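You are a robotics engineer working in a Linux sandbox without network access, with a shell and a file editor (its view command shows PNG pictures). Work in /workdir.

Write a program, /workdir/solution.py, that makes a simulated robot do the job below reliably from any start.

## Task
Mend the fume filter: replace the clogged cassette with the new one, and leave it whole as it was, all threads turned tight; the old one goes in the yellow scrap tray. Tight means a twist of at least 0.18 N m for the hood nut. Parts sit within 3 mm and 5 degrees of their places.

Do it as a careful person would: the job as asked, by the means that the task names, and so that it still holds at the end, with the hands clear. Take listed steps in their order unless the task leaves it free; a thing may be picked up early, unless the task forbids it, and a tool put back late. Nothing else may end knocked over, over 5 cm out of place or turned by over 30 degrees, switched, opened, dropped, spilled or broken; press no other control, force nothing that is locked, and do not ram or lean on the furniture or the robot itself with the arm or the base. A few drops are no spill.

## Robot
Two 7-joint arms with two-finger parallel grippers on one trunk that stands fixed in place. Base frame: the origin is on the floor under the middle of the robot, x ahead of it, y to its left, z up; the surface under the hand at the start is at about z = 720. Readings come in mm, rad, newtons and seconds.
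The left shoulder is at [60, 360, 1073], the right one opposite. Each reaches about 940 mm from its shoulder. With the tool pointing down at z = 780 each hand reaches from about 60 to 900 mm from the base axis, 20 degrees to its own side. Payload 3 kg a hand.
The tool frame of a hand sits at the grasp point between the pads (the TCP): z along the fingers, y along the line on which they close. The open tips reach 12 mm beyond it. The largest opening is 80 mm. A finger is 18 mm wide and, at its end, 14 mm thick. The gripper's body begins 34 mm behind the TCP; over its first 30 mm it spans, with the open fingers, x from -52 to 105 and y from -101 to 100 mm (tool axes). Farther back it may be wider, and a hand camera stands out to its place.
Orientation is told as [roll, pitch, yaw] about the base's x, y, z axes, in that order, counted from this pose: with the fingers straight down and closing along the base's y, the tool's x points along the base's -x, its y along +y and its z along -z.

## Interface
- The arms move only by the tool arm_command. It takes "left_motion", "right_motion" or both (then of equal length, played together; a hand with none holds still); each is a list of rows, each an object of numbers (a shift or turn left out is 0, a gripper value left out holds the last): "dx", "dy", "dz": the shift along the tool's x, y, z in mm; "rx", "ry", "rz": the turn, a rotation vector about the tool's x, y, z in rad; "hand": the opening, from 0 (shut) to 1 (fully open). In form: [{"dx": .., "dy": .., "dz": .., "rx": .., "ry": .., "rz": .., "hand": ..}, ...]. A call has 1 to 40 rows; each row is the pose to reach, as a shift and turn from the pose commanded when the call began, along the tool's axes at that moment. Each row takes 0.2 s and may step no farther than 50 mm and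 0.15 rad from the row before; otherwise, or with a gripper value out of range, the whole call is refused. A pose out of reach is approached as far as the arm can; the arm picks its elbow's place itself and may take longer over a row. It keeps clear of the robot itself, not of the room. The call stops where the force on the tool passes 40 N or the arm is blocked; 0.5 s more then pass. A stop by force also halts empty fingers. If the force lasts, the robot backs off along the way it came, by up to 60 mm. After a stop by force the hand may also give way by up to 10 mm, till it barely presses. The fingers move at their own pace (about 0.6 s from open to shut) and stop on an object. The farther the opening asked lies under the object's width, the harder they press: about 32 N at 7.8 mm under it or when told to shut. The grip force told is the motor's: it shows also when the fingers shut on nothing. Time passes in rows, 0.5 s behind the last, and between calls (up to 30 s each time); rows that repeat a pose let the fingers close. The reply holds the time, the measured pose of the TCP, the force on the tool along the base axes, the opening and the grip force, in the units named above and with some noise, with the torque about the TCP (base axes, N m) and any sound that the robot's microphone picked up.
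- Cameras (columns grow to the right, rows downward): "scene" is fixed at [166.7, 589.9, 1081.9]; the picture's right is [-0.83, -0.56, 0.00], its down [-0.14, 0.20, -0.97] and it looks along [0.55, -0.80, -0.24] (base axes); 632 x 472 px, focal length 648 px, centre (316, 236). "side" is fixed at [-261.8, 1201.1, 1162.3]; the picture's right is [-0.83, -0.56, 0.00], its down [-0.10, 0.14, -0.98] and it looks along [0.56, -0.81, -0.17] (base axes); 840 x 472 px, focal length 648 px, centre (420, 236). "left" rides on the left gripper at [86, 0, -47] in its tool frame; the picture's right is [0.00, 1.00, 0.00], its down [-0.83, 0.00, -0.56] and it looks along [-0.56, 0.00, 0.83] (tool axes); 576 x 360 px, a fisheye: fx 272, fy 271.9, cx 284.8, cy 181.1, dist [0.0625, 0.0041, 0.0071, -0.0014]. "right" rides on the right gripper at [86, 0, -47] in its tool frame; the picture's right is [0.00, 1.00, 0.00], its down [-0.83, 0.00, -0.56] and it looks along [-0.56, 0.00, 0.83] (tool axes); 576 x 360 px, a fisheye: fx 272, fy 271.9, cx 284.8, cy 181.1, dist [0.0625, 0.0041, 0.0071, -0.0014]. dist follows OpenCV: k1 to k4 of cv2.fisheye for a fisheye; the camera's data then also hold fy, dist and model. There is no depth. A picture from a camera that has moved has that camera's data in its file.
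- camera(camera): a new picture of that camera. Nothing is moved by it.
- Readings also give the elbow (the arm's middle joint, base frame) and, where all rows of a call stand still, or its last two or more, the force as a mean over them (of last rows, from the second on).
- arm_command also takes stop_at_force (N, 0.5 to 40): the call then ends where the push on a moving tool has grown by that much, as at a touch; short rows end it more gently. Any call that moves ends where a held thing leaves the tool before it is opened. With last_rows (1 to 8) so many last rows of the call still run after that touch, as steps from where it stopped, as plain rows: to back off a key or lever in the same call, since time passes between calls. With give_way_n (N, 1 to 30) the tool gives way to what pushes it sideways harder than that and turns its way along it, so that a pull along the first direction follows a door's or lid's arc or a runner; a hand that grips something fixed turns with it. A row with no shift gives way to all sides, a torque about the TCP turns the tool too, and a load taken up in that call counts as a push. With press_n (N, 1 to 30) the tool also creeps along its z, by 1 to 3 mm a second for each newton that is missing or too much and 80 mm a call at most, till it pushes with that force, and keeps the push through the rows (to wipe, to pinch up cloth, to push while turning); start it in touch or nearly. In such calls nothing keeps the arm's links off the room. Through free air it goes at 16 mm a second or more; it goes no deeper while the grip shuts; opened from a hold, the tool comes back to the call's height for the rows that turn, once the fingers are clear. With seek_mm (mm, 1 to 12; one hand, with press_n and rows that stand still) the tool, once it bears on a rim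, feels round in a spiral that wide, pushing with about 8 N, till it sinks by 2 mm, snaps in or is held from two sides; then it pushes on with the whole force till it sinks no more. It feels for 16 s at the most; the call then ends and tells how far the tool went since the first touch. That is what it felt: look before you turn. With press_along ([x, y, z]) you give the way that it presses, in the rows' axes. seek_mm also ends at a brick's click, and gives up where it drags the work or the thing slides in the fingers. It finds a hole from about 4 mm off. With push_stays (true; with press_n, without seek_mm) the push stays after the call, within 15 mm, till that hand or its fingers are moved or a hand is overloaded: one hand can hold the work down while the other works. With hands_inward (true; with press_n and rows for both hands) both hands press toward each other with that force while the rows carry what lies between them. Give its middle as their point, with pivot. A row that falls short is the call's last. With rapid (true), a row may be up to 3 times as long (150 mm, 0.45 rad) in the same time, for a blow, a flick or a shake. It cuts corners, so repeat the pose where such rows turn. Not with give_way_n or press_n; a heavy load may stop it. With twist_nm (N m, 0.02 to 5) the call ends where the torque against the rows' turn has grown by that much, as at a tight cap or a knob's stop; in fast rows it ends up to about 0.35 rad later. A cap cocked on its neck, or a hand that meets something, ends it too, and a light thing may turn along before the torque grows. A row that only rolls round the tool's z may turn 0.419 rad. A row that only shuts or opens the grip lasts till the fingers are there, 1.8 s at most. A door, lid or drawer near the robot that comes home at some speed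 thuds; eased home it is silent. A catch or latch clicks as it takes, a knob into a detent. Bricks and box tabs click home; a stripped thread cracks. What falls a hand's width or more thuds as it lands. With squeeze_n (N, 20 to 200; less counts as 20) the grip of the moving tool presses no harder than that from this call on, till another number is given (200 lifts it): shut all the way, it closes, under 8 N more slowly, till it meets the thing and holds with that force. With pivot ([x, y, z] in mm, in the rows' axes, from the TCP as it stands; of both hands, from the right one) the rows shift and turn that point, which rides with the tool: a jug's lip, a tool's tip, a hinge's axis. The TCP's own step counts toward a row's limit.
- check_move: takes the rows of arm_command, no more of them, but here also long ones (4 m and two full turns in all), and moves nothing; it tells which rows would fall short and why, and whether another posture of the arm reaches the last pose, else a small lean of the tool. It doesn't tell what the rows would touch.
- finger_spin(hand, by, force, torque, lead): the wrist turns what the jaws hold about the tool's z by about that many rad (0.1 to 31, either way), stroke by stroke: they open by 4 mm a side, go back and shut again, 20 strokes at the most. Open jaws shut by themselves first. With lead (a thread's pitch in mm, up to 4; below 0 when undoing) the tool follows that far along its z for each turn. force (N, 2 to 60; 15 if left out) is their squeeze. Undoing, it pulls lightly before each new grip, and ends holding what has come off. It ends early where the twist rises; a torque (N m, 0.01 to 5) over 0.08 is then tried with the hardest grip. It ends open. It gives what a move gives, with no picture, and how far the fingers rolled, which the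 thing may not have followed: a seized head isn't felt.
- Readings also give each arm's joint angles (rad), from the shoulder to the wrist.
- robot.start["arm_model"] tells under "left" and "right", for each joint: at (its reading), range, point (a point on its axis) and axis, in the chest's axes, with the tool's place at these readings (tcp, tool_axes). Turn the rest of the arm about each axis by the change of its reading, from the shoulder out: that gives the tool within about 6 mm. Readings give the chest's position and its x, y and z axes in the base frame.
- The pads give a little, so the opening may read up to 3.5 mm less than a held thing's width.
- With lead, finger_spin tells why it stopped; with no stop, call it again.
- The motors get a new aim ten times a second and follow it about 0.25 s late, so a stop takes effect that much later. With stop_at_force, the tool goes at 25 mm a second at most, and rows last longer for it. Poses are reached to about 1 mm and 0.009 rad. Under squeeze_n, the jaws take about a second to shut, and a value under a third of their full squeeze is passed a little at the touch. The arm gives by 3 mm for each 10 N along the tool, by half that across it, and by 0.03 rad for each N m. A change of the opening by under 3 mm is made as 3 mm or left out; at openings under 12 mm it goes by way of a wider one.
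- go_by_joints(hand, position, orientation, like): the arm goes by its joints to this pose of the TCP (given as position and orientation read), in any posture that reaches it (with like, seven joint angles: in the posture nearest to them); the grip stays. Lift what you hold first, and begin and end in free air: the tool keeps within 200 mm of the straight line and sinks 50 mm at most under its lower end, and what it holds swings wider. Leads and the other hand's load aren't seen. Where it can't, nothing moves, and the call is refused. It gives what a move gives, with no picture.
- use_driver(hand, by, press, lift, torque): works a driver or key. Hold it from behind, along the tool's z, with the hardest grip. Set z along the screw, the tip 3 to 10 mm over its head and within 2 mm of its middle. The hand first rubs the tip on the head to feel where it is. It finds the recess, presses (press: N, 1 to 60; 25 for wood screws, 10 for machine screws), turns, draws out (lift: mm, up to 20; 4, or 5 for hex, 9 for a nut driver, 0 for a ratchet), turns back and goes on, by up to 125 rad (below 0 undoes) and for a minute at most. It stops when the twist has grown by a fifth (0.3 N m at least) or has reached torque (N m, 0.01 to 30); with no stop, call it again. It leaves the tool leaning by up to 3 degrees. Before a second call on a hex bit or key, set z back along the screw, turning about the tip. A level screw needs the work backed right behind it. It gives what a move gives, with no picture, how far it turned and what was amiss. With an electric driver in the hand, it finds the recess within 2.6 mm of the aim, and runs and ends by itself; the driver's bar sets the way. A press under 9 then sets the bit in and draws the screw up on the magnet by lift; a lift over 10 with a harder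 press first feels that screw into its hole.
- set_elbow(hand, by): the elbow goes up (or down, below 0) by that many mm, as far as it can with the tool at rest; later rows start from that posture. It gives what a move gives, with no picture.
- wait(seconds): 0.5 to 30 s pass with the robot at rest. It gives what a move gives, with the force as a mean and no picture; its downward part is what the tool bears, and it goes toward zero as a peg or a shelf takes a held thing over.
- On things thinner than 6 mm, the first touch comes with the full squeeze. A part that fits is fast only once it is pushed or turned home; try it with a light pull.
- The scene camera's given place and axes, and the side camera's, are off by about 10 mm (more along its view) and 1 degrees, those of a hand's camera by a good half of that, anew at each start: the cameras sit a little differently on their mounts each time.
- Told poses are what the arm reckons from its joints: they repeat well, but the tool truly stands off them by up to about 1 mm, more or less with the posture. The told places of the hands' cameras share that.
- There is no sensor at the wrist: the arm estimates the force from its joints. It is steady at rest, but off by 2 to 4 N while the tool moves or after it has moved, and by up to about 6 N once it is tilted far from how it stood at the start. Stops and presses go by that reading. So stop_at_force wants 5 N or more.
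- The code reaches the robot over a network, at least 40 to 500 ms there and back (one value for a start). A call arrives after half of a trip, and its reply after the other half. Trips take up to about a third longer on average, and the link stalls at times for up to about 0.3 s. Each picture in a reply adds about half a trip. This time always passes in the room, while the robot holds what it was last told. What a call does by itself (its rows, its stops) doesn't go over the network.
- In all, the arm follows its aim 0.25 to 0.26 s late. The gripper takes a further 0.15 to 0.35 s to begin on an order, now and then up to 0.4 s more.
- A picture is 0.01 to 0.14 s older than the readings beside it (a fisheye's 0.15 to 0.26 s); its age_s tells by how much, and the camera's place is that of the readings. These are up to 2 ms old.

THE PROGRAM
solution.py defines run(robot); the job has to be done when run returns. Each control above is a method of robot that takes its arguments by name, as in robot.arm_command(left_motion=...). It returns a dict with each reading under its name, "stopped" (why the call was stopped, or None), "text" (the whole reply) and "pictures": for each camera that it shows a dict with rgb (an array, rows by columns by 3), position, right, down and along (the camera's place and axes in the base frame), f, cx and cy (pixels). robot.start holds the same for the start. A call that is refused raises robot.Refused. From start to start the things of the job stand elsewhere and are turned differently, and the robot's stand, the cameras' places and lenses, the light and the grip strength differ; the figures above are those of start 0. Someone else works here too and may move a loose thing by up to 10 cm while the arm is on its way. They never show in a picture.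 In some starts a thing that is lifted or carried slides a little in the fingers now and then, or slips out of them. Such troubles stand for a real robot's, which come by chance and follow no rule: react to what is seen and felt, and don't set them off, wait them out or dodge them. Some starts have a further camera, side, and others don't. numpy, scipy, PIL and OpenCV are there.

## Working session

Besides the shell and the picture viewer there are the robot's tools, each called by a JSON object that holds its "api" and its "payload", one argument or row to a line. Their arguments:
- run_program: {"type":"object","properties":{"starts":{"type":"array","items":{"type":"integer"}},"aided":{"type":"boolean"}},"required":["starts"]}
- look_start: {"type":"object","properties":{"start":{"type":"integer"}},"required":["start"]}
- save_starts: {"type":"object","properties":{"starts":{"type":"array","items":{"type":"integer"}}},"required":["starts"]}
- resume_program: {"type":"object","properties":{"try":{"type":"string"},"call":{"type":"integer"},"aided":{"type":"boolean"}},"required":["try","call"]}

Start 0 reads:
time_s: 0.0
left_position: [609.2, 220.2, 1049.4]
left_orientation: [0.0, 0.0, 0.0]
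left_wrist_force: [0.2, 0.0, 0.0]
left_moment: [-0.01, 0.02, 0.0]
left_grip_width: 79.9
left_grasp_force: 0.1
left_joint angles: [0.159, 0.077, 0.093, 2.03, -0.009, 1.035, 0.255]
left_elbow: [164.1, 335.9, 1382.0]
right_position: [495.8, -281.9, 1046.2]
right_orientation: [0.0, 0.003, -0.005]
right_wrist_force: [-0.3, -0.1, -0.1]
right_moment: [0.01, -0.03, 0.0]
right_grip_width: 79.9
right_grasp_force: 0.1
right_joint angles: [0.099, -0.284, 0.073, 2.447, 0.026, 0.981, 0.161]
right_elbow: [50.1, -355.1, 1398.9]
chest position: [-0.0, 0.1, 1073.1]
chest axes: [[1.0, -0.0002, 0.0], [0.0002, 1.0, 0.0], [0.0, 0.0, 1.0]]
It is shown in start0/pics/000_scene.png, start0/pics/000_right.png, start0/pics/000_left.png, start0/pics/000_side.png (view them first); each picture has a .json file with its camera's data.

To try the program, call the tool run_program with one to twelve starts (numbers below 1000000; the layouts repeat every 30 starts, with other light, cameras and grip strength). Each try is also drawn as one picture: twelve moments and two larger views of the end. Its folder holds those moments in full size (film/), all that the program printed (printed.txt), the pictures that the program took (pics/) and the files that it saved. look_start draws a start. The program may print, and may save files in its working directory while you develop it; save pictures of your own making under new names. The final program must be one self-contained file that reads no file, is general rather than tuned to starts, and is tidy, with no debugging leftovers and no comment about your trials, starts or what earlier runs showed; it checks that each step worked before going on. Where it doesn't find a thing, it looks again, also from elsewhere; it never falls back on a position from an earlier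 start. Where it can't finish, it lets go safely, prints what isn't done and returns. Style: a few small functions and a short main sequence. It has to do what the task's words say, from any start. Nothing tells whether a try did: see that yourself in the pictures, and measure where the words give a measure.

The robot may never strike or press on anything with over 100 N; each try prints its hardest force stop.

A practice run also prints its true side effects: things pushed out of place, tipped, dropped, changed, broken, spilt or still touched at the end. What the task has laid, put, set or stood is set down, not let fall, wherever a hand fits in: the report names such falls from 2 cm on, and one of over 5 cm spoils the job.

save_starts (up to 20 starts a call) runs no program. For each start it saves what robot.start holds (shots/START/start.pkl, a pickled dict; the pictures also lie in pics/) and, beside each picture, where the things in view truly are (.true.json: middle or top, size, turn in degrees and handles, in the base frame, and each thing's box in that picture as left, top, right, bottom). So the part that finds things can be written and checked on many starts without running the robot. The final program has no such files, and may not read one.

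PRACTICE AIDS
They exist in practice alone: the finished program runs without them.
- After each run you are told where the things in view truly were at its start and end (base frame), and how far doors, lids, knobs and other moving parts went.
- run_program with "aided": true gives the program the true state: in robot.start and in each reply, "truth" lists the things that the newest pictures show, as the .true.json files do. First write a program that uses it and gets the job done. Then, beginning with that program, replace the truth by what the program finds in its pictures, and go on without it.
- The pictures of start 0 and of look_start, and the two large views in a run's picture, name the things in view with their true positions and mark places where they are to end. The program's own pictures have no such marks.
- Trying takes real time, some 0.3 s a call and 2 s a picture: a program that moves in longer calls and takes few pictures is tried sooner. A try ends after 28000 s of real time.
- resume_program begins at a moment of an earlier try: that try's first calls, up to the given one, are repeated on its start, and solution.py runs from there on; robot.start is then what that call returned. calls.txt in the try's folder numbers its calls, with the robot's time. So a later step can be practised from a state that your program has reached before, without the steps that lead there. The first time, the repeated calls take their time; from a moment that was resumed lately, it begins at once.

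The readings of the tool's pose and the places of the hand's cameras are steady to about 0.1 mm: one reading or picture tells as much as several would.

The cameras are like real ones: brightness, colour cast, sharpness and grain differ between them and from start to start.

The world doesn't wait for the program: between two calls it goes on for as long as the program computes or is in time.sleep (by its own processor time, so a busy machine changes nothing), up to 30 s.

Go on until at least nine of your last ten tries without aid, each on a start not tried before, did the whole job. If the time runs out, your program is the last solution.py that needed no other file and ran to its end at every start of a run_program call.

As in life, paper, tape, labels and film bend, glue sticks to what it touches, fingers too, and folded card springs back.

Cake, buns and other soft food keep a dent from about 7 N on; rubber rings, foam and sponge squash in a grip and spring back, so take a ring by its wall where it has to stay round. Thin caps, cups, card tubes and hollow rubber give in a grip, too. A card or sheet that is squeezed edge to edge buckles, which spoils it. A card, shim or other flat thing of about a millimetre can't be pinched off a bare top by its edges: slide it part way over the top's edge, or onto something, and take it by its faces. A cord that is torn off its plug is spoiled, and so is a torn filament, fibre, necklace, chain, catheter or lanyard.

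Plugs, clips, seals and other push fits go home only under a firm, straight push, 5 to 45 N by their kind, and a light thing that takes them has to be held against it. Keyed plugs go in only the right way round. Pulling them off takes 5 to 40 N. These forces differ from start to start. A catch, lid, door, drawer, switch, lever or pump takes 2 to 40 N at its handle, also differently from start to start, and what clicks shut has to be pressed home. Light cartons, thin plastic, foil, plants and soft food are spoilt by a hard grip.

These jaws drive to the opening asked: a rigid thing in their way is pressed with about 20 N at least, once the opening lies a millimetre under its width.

```bash
cd /workdir; ls -laR . | head -50; cat start0/pics/*.json; nproc; free -g; python3 -V
```

```text
.:
total 16
drwxr-xr-x  4 agent agent 4096 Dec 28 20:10 .
drwxr-xr-x 22 root  root  4096 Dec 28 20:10 ..
drwxr-xr-x  2 agent agent 4096 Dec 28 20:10 pics
drwxr-xr-x  3 agent agent 4096 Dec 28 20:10 start0

./pics:
total 8
drwxr-xr-x 2 agent agent 4096 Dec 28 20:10 .
drwxr-xr-x 4 agent agent 4096 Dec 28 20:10 ..

./start0:
total 12
drwxr-xr-x 3 agent agent 4096 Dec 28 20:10 .
drwxr-xr-x 4 agent agent 4096 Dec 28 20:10 ..
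drwxr-xr-x 2 agent agent 4096 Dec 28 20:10 pics

./start0/pics:
total 1672
drwxr-xr-x 2 agent agent   4096 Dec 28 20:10 .
drwxr-xr-x 3 agent agent   4096 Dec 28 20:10 ..
-rw-r--r-- 1 agent agent    265 Jan  1  1970 000_left.json
-rw-r--r-- 1 agent agent 275799 Jan  1  1970 000_left.png
-rw-r--r-- 1 agent agent    271 Jan  1  1970 000_right.json
-rw-r--r-- 1 agent agent 277395 Jan  1  1970 000_right.png
-rw-r--r-- 1 agent agent    196 Jan  1  1970 000_scene.json
-rw-r--r-- 1 agent agent 492822 Jan  1  1970 000_scene.png
-rw-r--r-- 1 agent agent    196 Jan  1  1970 000_side.json
-rw-r--r-- 1 agent agent 633169 Jan  1  1970 000_side.png
{"position": [524.1, 220.2, 1096.4], "right": [-0.0005, 1.0, -0.0], "down": [0.828, 0.0004, 0.5608], "along": [0.5608, 0.0003, -0.828], "f": 272.0, "cx": 284.8, "cy": 181.1, "fy": 271.9, "dist": [0.0625, 0.0041, 0.0071, -0.0014], "model": "fisheye", "age_s": 0.179}{"position": [410.5, -282.3, 1093.2], "right": [0.0036, 1.0, 0.0001], "down": [0.8299, -0.0031, 0.5579], "along": [0.5579, -0.0019, -0.8299], "f": 272.0, "cx": 284.8, "cy": 181.1, "fy": 271.9, "dist": [0.0625, 0.0041, 0.0071, -0.0014], "model": "fisheye", "age_s": 0.186}{"position": [166.7, 589.9, 1081.9], "right": [-0.8265, -0.5629, 0.0], "down": [-0.1372, 0.2015, -0.9698], "along": [0.5459, -0.8016, -0.2437], "f": 648.4, "cx": 316.0, "cy": 236.0, "age_s": 0.09}{"position": [-261.8, 1201.1, 1162.3], "right": [-0.8258, -0.564, 0.0], "down": [-0.0978, 0.1432, -0.9849], "along": [0.5555, -0.8133, -0.1734], "f": 648.4, "cx": 420.0, "cy": 236.0, "age_s": 0.1}2
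               total        used        free      shared  buff/cache   available
Mem:               3           0           3           0           0           3
Swap:              0           0           0
Python 3.13.15
```

View /workdir/start0/pics/000_scene.png

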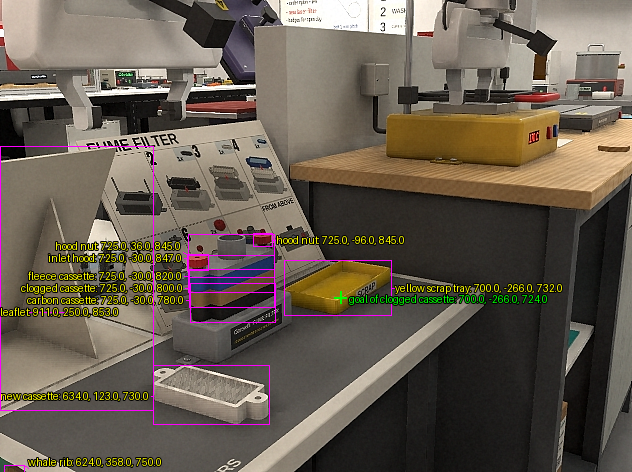

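View /workdir/start0/pics/000_right.png

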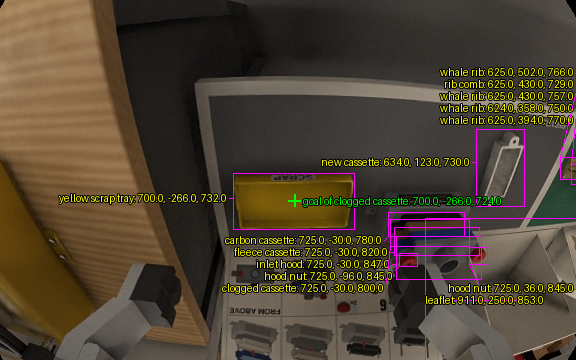

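View /workdir/start0/pics/000_left.png

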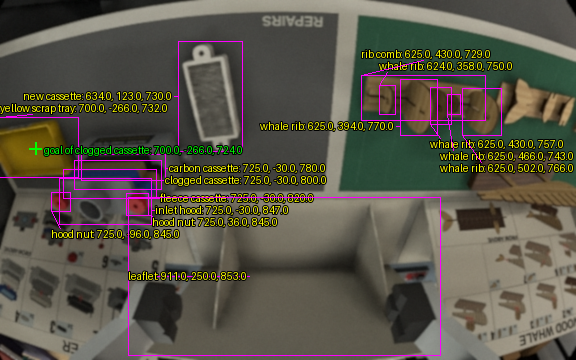

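View /workdir/start0/pics/000_side.png

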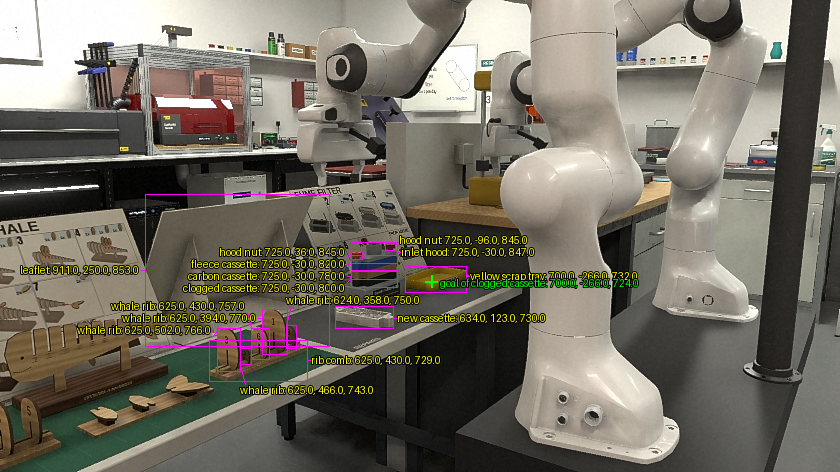

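{"api": "save_starts", "payload": {
  "starts": [0,1,2,3,4,5,6,7,8,9,10,11,12,13,14,15,16,17,18,19]
}}

```text
shots/0: start.pkl, pics/000_scene.true.json, pics/000_right.true.json, pics/000_left.true.json, pics/000_side.true.json
shots/1: start.pkl, pics/000_scene.true.json, pics/000_right.true.json, pics/000_left.true.json, pics/000_side.true.json
shots/2: start.pkl, pics/000_scene.true.json, pics/000_right.true.json, pics/000_left.true.json, pics/000_side.true.json
shots/3: start.pkl, pics/000_scene.true.json, pics/000_right.true.json, pics/000_left.true.json, pics/000_side.true.json
shots/4: start.pkl, pics/000_scene.true.json, pics/000_right.true.json, pics/000_left.true.json, pics/000_side.true.json
shots/5: start.pkl, pics/000_scene.true.json, pics/000_right.true.json, pics/000_left.true.json, pics/000_side.true.json
shots/6: start.pkl, pics/000_scene.true.json, pics/000_right.true.json, pics/000_left.true.json, pics/000_side.true.json
shots/7: start.pkl, pics/000_scene.true.json, pics/000_right.true.json, pics/000_left.true.json, pics/000_side.true.json
shots/8: start.pkl, pics/000_scene.true.json, pics/000_right.true.json, pics/000_left.true.json, pics/000_side.true.json
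shots/9: start.pkl, pics/000_scene.true.json, pics/000_right.true.json, pics/000_left.true.json, pics/000_side.true.json
shots/10: start.pkl, pics/000_scene.true.json, pics/000_right.true.json, pics/000_left.true.json, pics/000_side.true.json
shots/11: start.pkl, pics/000_scene.true.json, pics/000_right.true.json, pics/000_left.true.json, pics/000_side.true.json
shots/12: start.pkl, pics/000_scene.true.json, pics/000_right.true.json, pics/000_left.true.json, pics/000_side.true.json
shots/13: start.pkl, pics/000_scene.true.json, pics/000_right.true.json, pics/000_left.true.json, pics/000_side.true.json
shots/14: start.pkl, pics/000_scene.true.json, pics/000_right.true.json, pics/000_left.true.json, pics/000_side.true.json
shots/15: start.pkl, pics/000_scene.true.json, pics/000_right.true.json, pics/000_left.true.json, pics/000_side.true.json
shots/16: start.pkl, pics/000_scene.true.json, pics/000_right.true.json, pics/000_left.true.json, pics/000_side.true.json
shots/17: start.pkl, pics/000_scene.true.json, pics/000_right.true.json, pics/000_left.true.json, pics/000_side.true.json
shots/18: start.pkl, pics/000_scene.true.json, pics/000_right.true.json, pics/000_left.true.json, pics/000_side.true.json
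shots/19: start.pkl, pics/000_scene.true.json, pics/000_right.true.json, pics/000_left.true.json, pics/000_side.true.json
```

{"api": "save_starts", "payload": {
  "starts": [20,21,22,23,24,25,26,27,28,29]
}}

```text
shots/20: start.pkl, pics/000_scene.true.json, pics/000_right.true.json, pics/000_left.true.json, pics/000_side.true.json
shots/21: start.pkl, pics/000_scene.true.json, pics/000_right.true.json, pics/000_left.true.json, pics/000_side.true.json
shots/22: start.pkl, pics/000_scene.true.json, pics/000_right.true.json, pics/000_left.true.json, pics/000_side.true.json
shots/23: start.pkl, pics/000_scene.true.json, pics/000_right.true.json, pics/000_left.true.json, pics/000_side.true.json
shots/24: start.pkl, pics/000_scene.true.json, pics/000_right.true.json, pics/000_left.true.json, pics/000_side.true.json
shots/25: start.pkl, pics/000_scene.true.json, pics/000_right.true.json, pics/000_left.true.json, pics/000_side.true.json
shots/26: start.pkl, pics/000_scene.true.json, pics/000_right.true.json, pics/000_left.true.json, pics/000_side.true.json
shots/27: start.pkl, pics/000_scene.true.json, pics/000_right.true.json, pics/000_left.true.json, pics/000_side.true.json
shots/28: start.pkl, pics/000_scene.true.json, pics/000_right.true.json, pics/000_left.true.json, pics/000_side.true.json
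shots/29: start.pkl, pics/000_scene.true.json, pics/000_right.true.json, pics/000_left.true.json, pics/000_side.true.json
```

```bash
cd /workdir; ls -R shots/0; cat shots/0/pics/000_scene.true.json; echo; python3 -c "
import pickle
d=pickle.load(open('shots/0/start.pkl','rb'))
for k,v in d.items():
    if k=='pictures':
        for c,p in v.items(): print(c,{a:(b if a!='rgb' else b.shape) for a,b in p.items()})
    else: print(k,v)
"; pip list 2>/dev/null
```

```text
shots/0:
pics
start.pkl

shots/0/pics:
000_left.json
000_left.png
000_left.true.json
000_right.json
000_right.png
000_right.true.json
000_scene.json
000_scene.png
000_scene.true.json
000_side.json
000_side.png
000_side.true.json
{"time_s": 0.0, "things": [{"name": "carbon cassette", "centre": [725.0, -30.0, 780.0], "size": [151.0, 56.0, 20.0], "yaw": -90.0, "tilt": 0, "foot_top_z": [770.0, 790.0], "box": [190, 283, 275, 322]}, {"name": "new cassette", "centre": [634.0, 123.0, 730.0], "size": [151.0, 56.0, 20.0], "yaw": -175.0, "tilt": 0, "foot_top_z": [720.0, 740.0], "box": [153, 365, 269, 424]}, {"name": "fleece cassette", "centre": [725.0, -30.0, 820.0], "size": [151.0, 56.0, 20.0], "yaw": -90.0, "tilt": 0, "foot_top_z": [810.0, 830.0], "box": [188, 255, 274, 292]}, {"name": "inlet hood", "centre": [725.0, -30.0, 847.0], "size": [151.0, 56.0, 34.0], "yaw": -90.0, "tilt": 0, "foot_top_z": [830.0, 864.0], "box": [188, 234, 274, 277]}, {"name": "hood nut", "centre": [725.0, 36.0, 845.0], "size": [26.0, 26.0, 15.0], "yaw": -90.0, "tilt": 0, "foot_top_z": [838.0, 853.0], "box": [187, 254, 208, 270]}, {"name": "hood nut", "centre": [725.0, -96.0, 845.0], "size": [26.0, 26.0, 15.0], "yaw": -90.0, "tilt": 0, "foot_top_z": [838.0, 853.0], "box": [253, 233, 272, 246]}, {"name": "clogged cassette", "centre": [725.0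, -30.0, 800.0], "size": [151.0, 56.0, 20.0], "yaw": -90.0, "tilt": 0, "foot_top_z": [790.0, 810.0], "box": [189, 269, 274, 307]}, {"name": "yellow scrap tray", "top": [700.0, -266.0, 724.0], "size": [180.0, 90.0], "yaw": -88.0}, {"name": "whale rib", "centre": [625.0, 394.0, 770.0], "size": [4.0, 62.0, 83.0], "yaw": -90.0, "tilt": 0, "foot_top_z": [728.0, 811.0]}, {"name": "whale rib", "centre": [624.0, 358.0, 750.0], "size": [4.0, 35.0, 44.0], "yaw": -90.0, "tilt": 2, "foot_top_z": [727.0, 772.0], "box": [4, 465, 24, 472]}, {"name": "whale rib", "centre": [625.0, 430.0, 757.0], "size": [4.0, 44.0, 58.0], "yaw": -90.0, "tilt": 0, "foot_top_z": [728.0, 786.0]}, {"name": "yellow scrap tray", "centre": [700.0, -266.0, 732.0], "size": [190.0, 100.0, 25.0], "yaw": -88.0, "tilt": 0, "foot_top_z": [720.0, 745.0], "box": [284, 260, 391, 315]}, {"name": "rib comb", "centre": [625.0, 430.0, 729.0], "size": [190.0, 50.0, 18.0], "yaw": -90.0, "tilt": 0, "foot_top_z": [720.0, 738.0]}, {"name": "whale rib", "centre": [625.0, 466.0, 743.0], "size": [4.0, 26.0, 30.0], "yaw": -90.0, "tilt": 0, "foot_top_z": [728.0, 758.0]}, {"name": "leaflet", "centre": [911.0, 250.0, 853.0], "size": [420.0, 193.0, 265.0], "yaw": 90.0, "tilt": 0, "foot_top_z": [720.0, 985.0], "box": [0, 146, 153, 410]}, {"name": "whale rib", "centre": [625.0, 502.0, 766.0], "size": [4.0, 56.0, 75.0], "yaw": -90.0, "tilt": 0, "foot_top_z": [728.0, 803.0]}]}
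stopped None
text time_s: 0.0
left_position: [609.2, 220.2, 1049.4]
left_orientation: [0.0, 0.0, 0.0]
left_wrist_force: [0.2, 0.0, 0.0]
left_moment: [-0.01, 0.02, 0.0]
left_grip_width: 79.9
left_grasp_force: 0.1
left_joint angles: [0.159, 0.077, 0.093, 2.03, -0.009, 1.035, 0.255]
left_elbow: [164.1, 335.9, 1382.0]
right_position: [495.8, -281.9, 1046.2]
right_orientation: [0.0, 0.003, -0.005]
right_wrist_force: [-0.3, -0.1, -0.1]
right_moment: [0.01, -0.03, 0.0]
right_grip_width: 79.9
right_grasp_force: 0.1
right_joint angles: [0.099, -0.284, 0.073, 2.447, 0.026, 0.981, 0.161]
right_elbow: [50.1, -355.1, 1398.9]
chest position: [-0.0, 0.1, 1073.1]
chest axes: [[1.0, -0.0002, 0.0], [0.0002, 1.0, 0.0], [0.0, 0.0, 1.0]]
time_s 0.0
left_position [609.2, 220.2, 1049.4]
left_orientation [0.0, 0.0, 0.0]
left_wrist_force [0.2, 0.0, 0.0]
left_moment [-0.01, 0.02, 0.0]
left_grip_width 79.9
left_grasp_force 0.1
left_joint angles [0.159, 0.077, 0.093, 2.03, -0.009, 1.035, 0.255]
left_elbow [164.1, 335.9, 1382.0]
right_position [495.8, -281.9, 1046.2]
right_orientation [0.0, 0.003, -0.005]
right_wrist_force [-0.3, -0.1, -0.1]
right_moment [0.01, -0.03, 0.0]
right_grip_width 79.9
right_grasp_force 0.1
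right_joint angles [0.099, -0.284, 0.073, 2.447, 0.026, 0.981, 0.161]
right_elbow [50.1, -355.1, 1398.9]
chest position [-0.0, 0.1, 1073.1]
chest axes [[1.0, -0.0002, 0.0], [0.0002, 1.0, 0.0], [0.0, 0.0, 1.0]]
scene {'position': array([ 166.7,  589.9, 1081.9]), 'right': array([-0.8265, -0.5629,  0.    ]), 'down': array([-0.1372,  0.2015, -0.9698]), 'along': array([ 0.5459, -0.8016, -0.2437]), 'f': 648.4, 'cx': 316.0, 'cy': 236.0, 'age_s': 0.09, 'rgb': (472, 632, 3)}
right {'position': array([ 410.5, -282.3, 1093.2]), 'right': array([3.6e-03, 1.0e+00, 1.0e-04]), 'down': array([ 0.8299, -0.0031,  0.5579]), 'along': array([ 0.5579, -0.0019, -0.8299]), 'f': 272.0, 'cx': 284.8, 'cy': 181.1, 'fy': 271.9, 'dist': array([ 0.0625,  0.0041,  0.0071, -0.0014]), 'model': 'fisheye', 'age_s': 0.186, 'rgb': (360, 576, 3)}
left {'position': array([ 524.1,  220.2, 1096.4]), 'right': array([-5.e-04,  1.e+00, -0.e+00]), 'down': array([8.280e-01, 4.000e-04, 5.608e-01]), 'along': array([ 5.608e-01,  3.000e-04, -8.280e-01]), 'f': 272.0, 'cx': 284.8, 'cy': 181.1, 'fy': 271.9, 'dist': array([ 0.0625,  0.0041,  0.0071, -0.0014]), 'model': 'fisheye', 'age_s': 0.179, 'rgb': (360, 576, 3)}
side {'position': array([-261.8, 1201.1, 1162.3]), 'right': array([-0.8258, -0.564 ,  0.    ]), 'down': array([-0.0978,  0.1432, -0.9849]), 'along': array([ 0.5555, -0.8133, -0.1734]), 'f': 648.4, 'cx': 420.0, 'cy': 236.0, 'age_s': 0.1, 'rgb': (472, 840, 3)}
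arm_model {'left': {'at': [0.15882, 0.07697, 0.09198, 2.03052, -0.00838, 1.03446, 0.25412], 'range': [[-2.86234, 2.86234], [-1.72788, 1.72788], [-2.86234, 2.86234], [0.10472, 3.03687], [-2.86234, 2.86234], [-0.57596, 3.12414], [-3.64774, 2.07694]], 'point': [[60.0, 360.0, 0.0], [60.0, 360.0, 0.0], [84.0, 356.2, 315.1], [163.6, 335.7, 308.8], [524.1, 242.6, 183.5], [524.1, 242.6, 183.5], [609.2, 220.5, 76.5]], 'axis': [[0.0, 0.0, -1.0], [0.1581, 0.9874, 0.0], [-0.0758, 0.0121, -0.997], [0.2478, 0.9688, -0.0071], [-0.8319, 0.2165, 0.5109], [0.252, 0.9677, 0.0001], [-0.0001, -0.0001, 1.0]], 'slides': [False, False, False, False, False, False, False], 'tcp': [609.2, 220.5, -23.5], 'tool_axes': [[-1.0, 0.0005, -0.0001], [0.0005, 1.0, 0.0001], [0.0001, 0.0001, -1.0]]}, 'right': {'at': [0.10018, -0.28431, 0.07418, 2.44748, 0.02618, 0.98088, 0.16127], 'range': [[-2.86234, 2.86234], [-1.72788, 1.72788], [-2.86234, 2.86234], [0.10472, 3.03687], [-2.86234, 2.86234], [-0.57596, 3.12414], [-3.64774, 2.07694]], 'point': [[60.0, -360.0, 0.0], [60.0, -360.0, 0.0], [-28.2, -368.9, 303.3], [49.7, -354.9, 326.4], [409.5, -295.7, 180.2], [409.5, -295.7, 180.2], [496.1, -281.9, 73.0]], 'axis': [[0.0, 0.0, 1.0], [-0.1, 0.995, 0.0], [-0.2792, -0.028, 0.9598], [-0.1705, 0.9851, -0.0208], [0.8191, 0.1299, -0.5587], [-0.1561, 0.9877, 0.0009], [-0.0031, 0.0004, -1.0]], 'slides': [False, False, False, False, False, False, False], 'tcp': [495.7, -281.9, -27.0], 'tool_axes': [[-1.0, 0.0045, 0.0031], [0.0045, 1.0, 0.0004], [-0.0031, 0.0004, -1.0]]}}
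```

```bash
cd /workdir; cat > ov.py <<'E'
import json,glob,pickle
for s in range(30):
    T={}
    for f in glob.glob(f'shots/{s}/pics/*.true.json'):
        for t in json.load(open(f))['things']:
            if 'centre' in t: T[(t['name'],tuple(t['centre']))]=t
    d=pickle.load(open(f'shots/{s}/start.pkl','rb'))
    print('---',s,list(d['pictures']),d['left_position'],d['right_position'],d['chest position'], d['pictures']['scene']['position'])
    for (n,c),t in sorted(T.items()):
        if 'rib' in n and 'comb' not in n: continue
        print('   ',n,c,t['size'],t['yaw'],t['tilt'],t['foot_top_z'])
E
python3 ov.py | head -330
```

```text
--- 0 ['scene', 'right', 'left', 'side'] [609.2, 220.2, 1049.4] [495.8, -281.9, 1046.2] [-0.0, 0.1, 1073.1] [ 166.7  589.9 1081.9]
    carbon cassette (725.0, -30.0, 780.0) [151.0, 56.0, 20.0] -90.0 0 [770.0, 790.0]
    clogged cassette (725.0, -30.0, 800.0) [151.0, 56.0, 20.0] -90.0 0 [790.0, 810.0]
    fleece cassette (725.0, -30.0, 820.0) [151.0, 56.0, 20.0] -90.0 0 [810.0, 830.0]
    hood nut (725.0, -96.0, 845.0) [26.0, 26.0, 15.0] -90.0 0 [838.0, 853.0]
    hood nut (725.0, 36.0, 845.0) [26.0, 26.0, 15.0] -90.0 0 [838.0, 853.0]
    inlet hood (725.0, -30.0, 847.0) [151.0, 56.0, 34.0] -90.0 0 [830.0, 864.0]
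    leaflet (911.0, 250.0, 853.0) [420.0, 193.0, 265.0] 90.0 0 [720.0, 985.0]
    new cassette (634.0, 123.0, 730.0) [151.0, 56.0, 20.0] -175.0 0 [720.0, 740.0]
    rib comb (625.0, 430.0, 729.0) [190.0, 50.0, 18.0] -90.0 0 [720.0, 738.0]
    yellow scrap tray (700.0, -266.0, 732.0) [190.0, 100.0, 25.0] -88.0 0 [720.0, 745.0]
--- 1 ['scene', 'right', 'left', 'side'] [596.9, 259.6, 1126.8] [492.2, -272.1, 1110.0] [0.0, 0.1, 1073.0] [  44.4 -604.5 1152.8]
    carbon cassette (675.0, 20.0, 780.0) [151.0, 56.0, 20.0] -90.0 0 [770.0, 790.0]
    clogged cassette (675.0, 20.0, 800.0) [151.0, 56.0, 20.0] -90.0 0 [790.0, 810.0]
    fleece cassette (675.0, 20.0, 820.0) [151.0, 56.0, 20.0] -90.0 0 [810.0, 830.0]
    hood nut (675.0, -46.0, 845.0) [26.0, 26.0, 15.0] -90.0 0 [838.0, 853.0]
    hood nut (675.0, 86.0, 845.0) [26.0, 26.0, 15.0] -90.0 0 [838.0, 853.0]
    inlet hood (675.0, 20.0, 847.0) [151.0, 56.0, 34.0] -90.0 0 [830.0, 864.0]
    leaflet (861.0, 300.0, 853.0) [420.0, 193.0, 265.0] 90.0 0 [720.0, 985.0]
    new cassette (573.0, 292.0, 730.0) [151.0, 56.0, 20.0] 136.0 0 [720.0, 740.0]Traceback (most recent call last):
  File "/workdir/ov.py", line 11, in <module>
    print('   ',n,c,t['size'],t['yaw'],t['tilt'],t['foot_top_z'])
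                    ~^^^^^^^^
KeyError: 'size'
```

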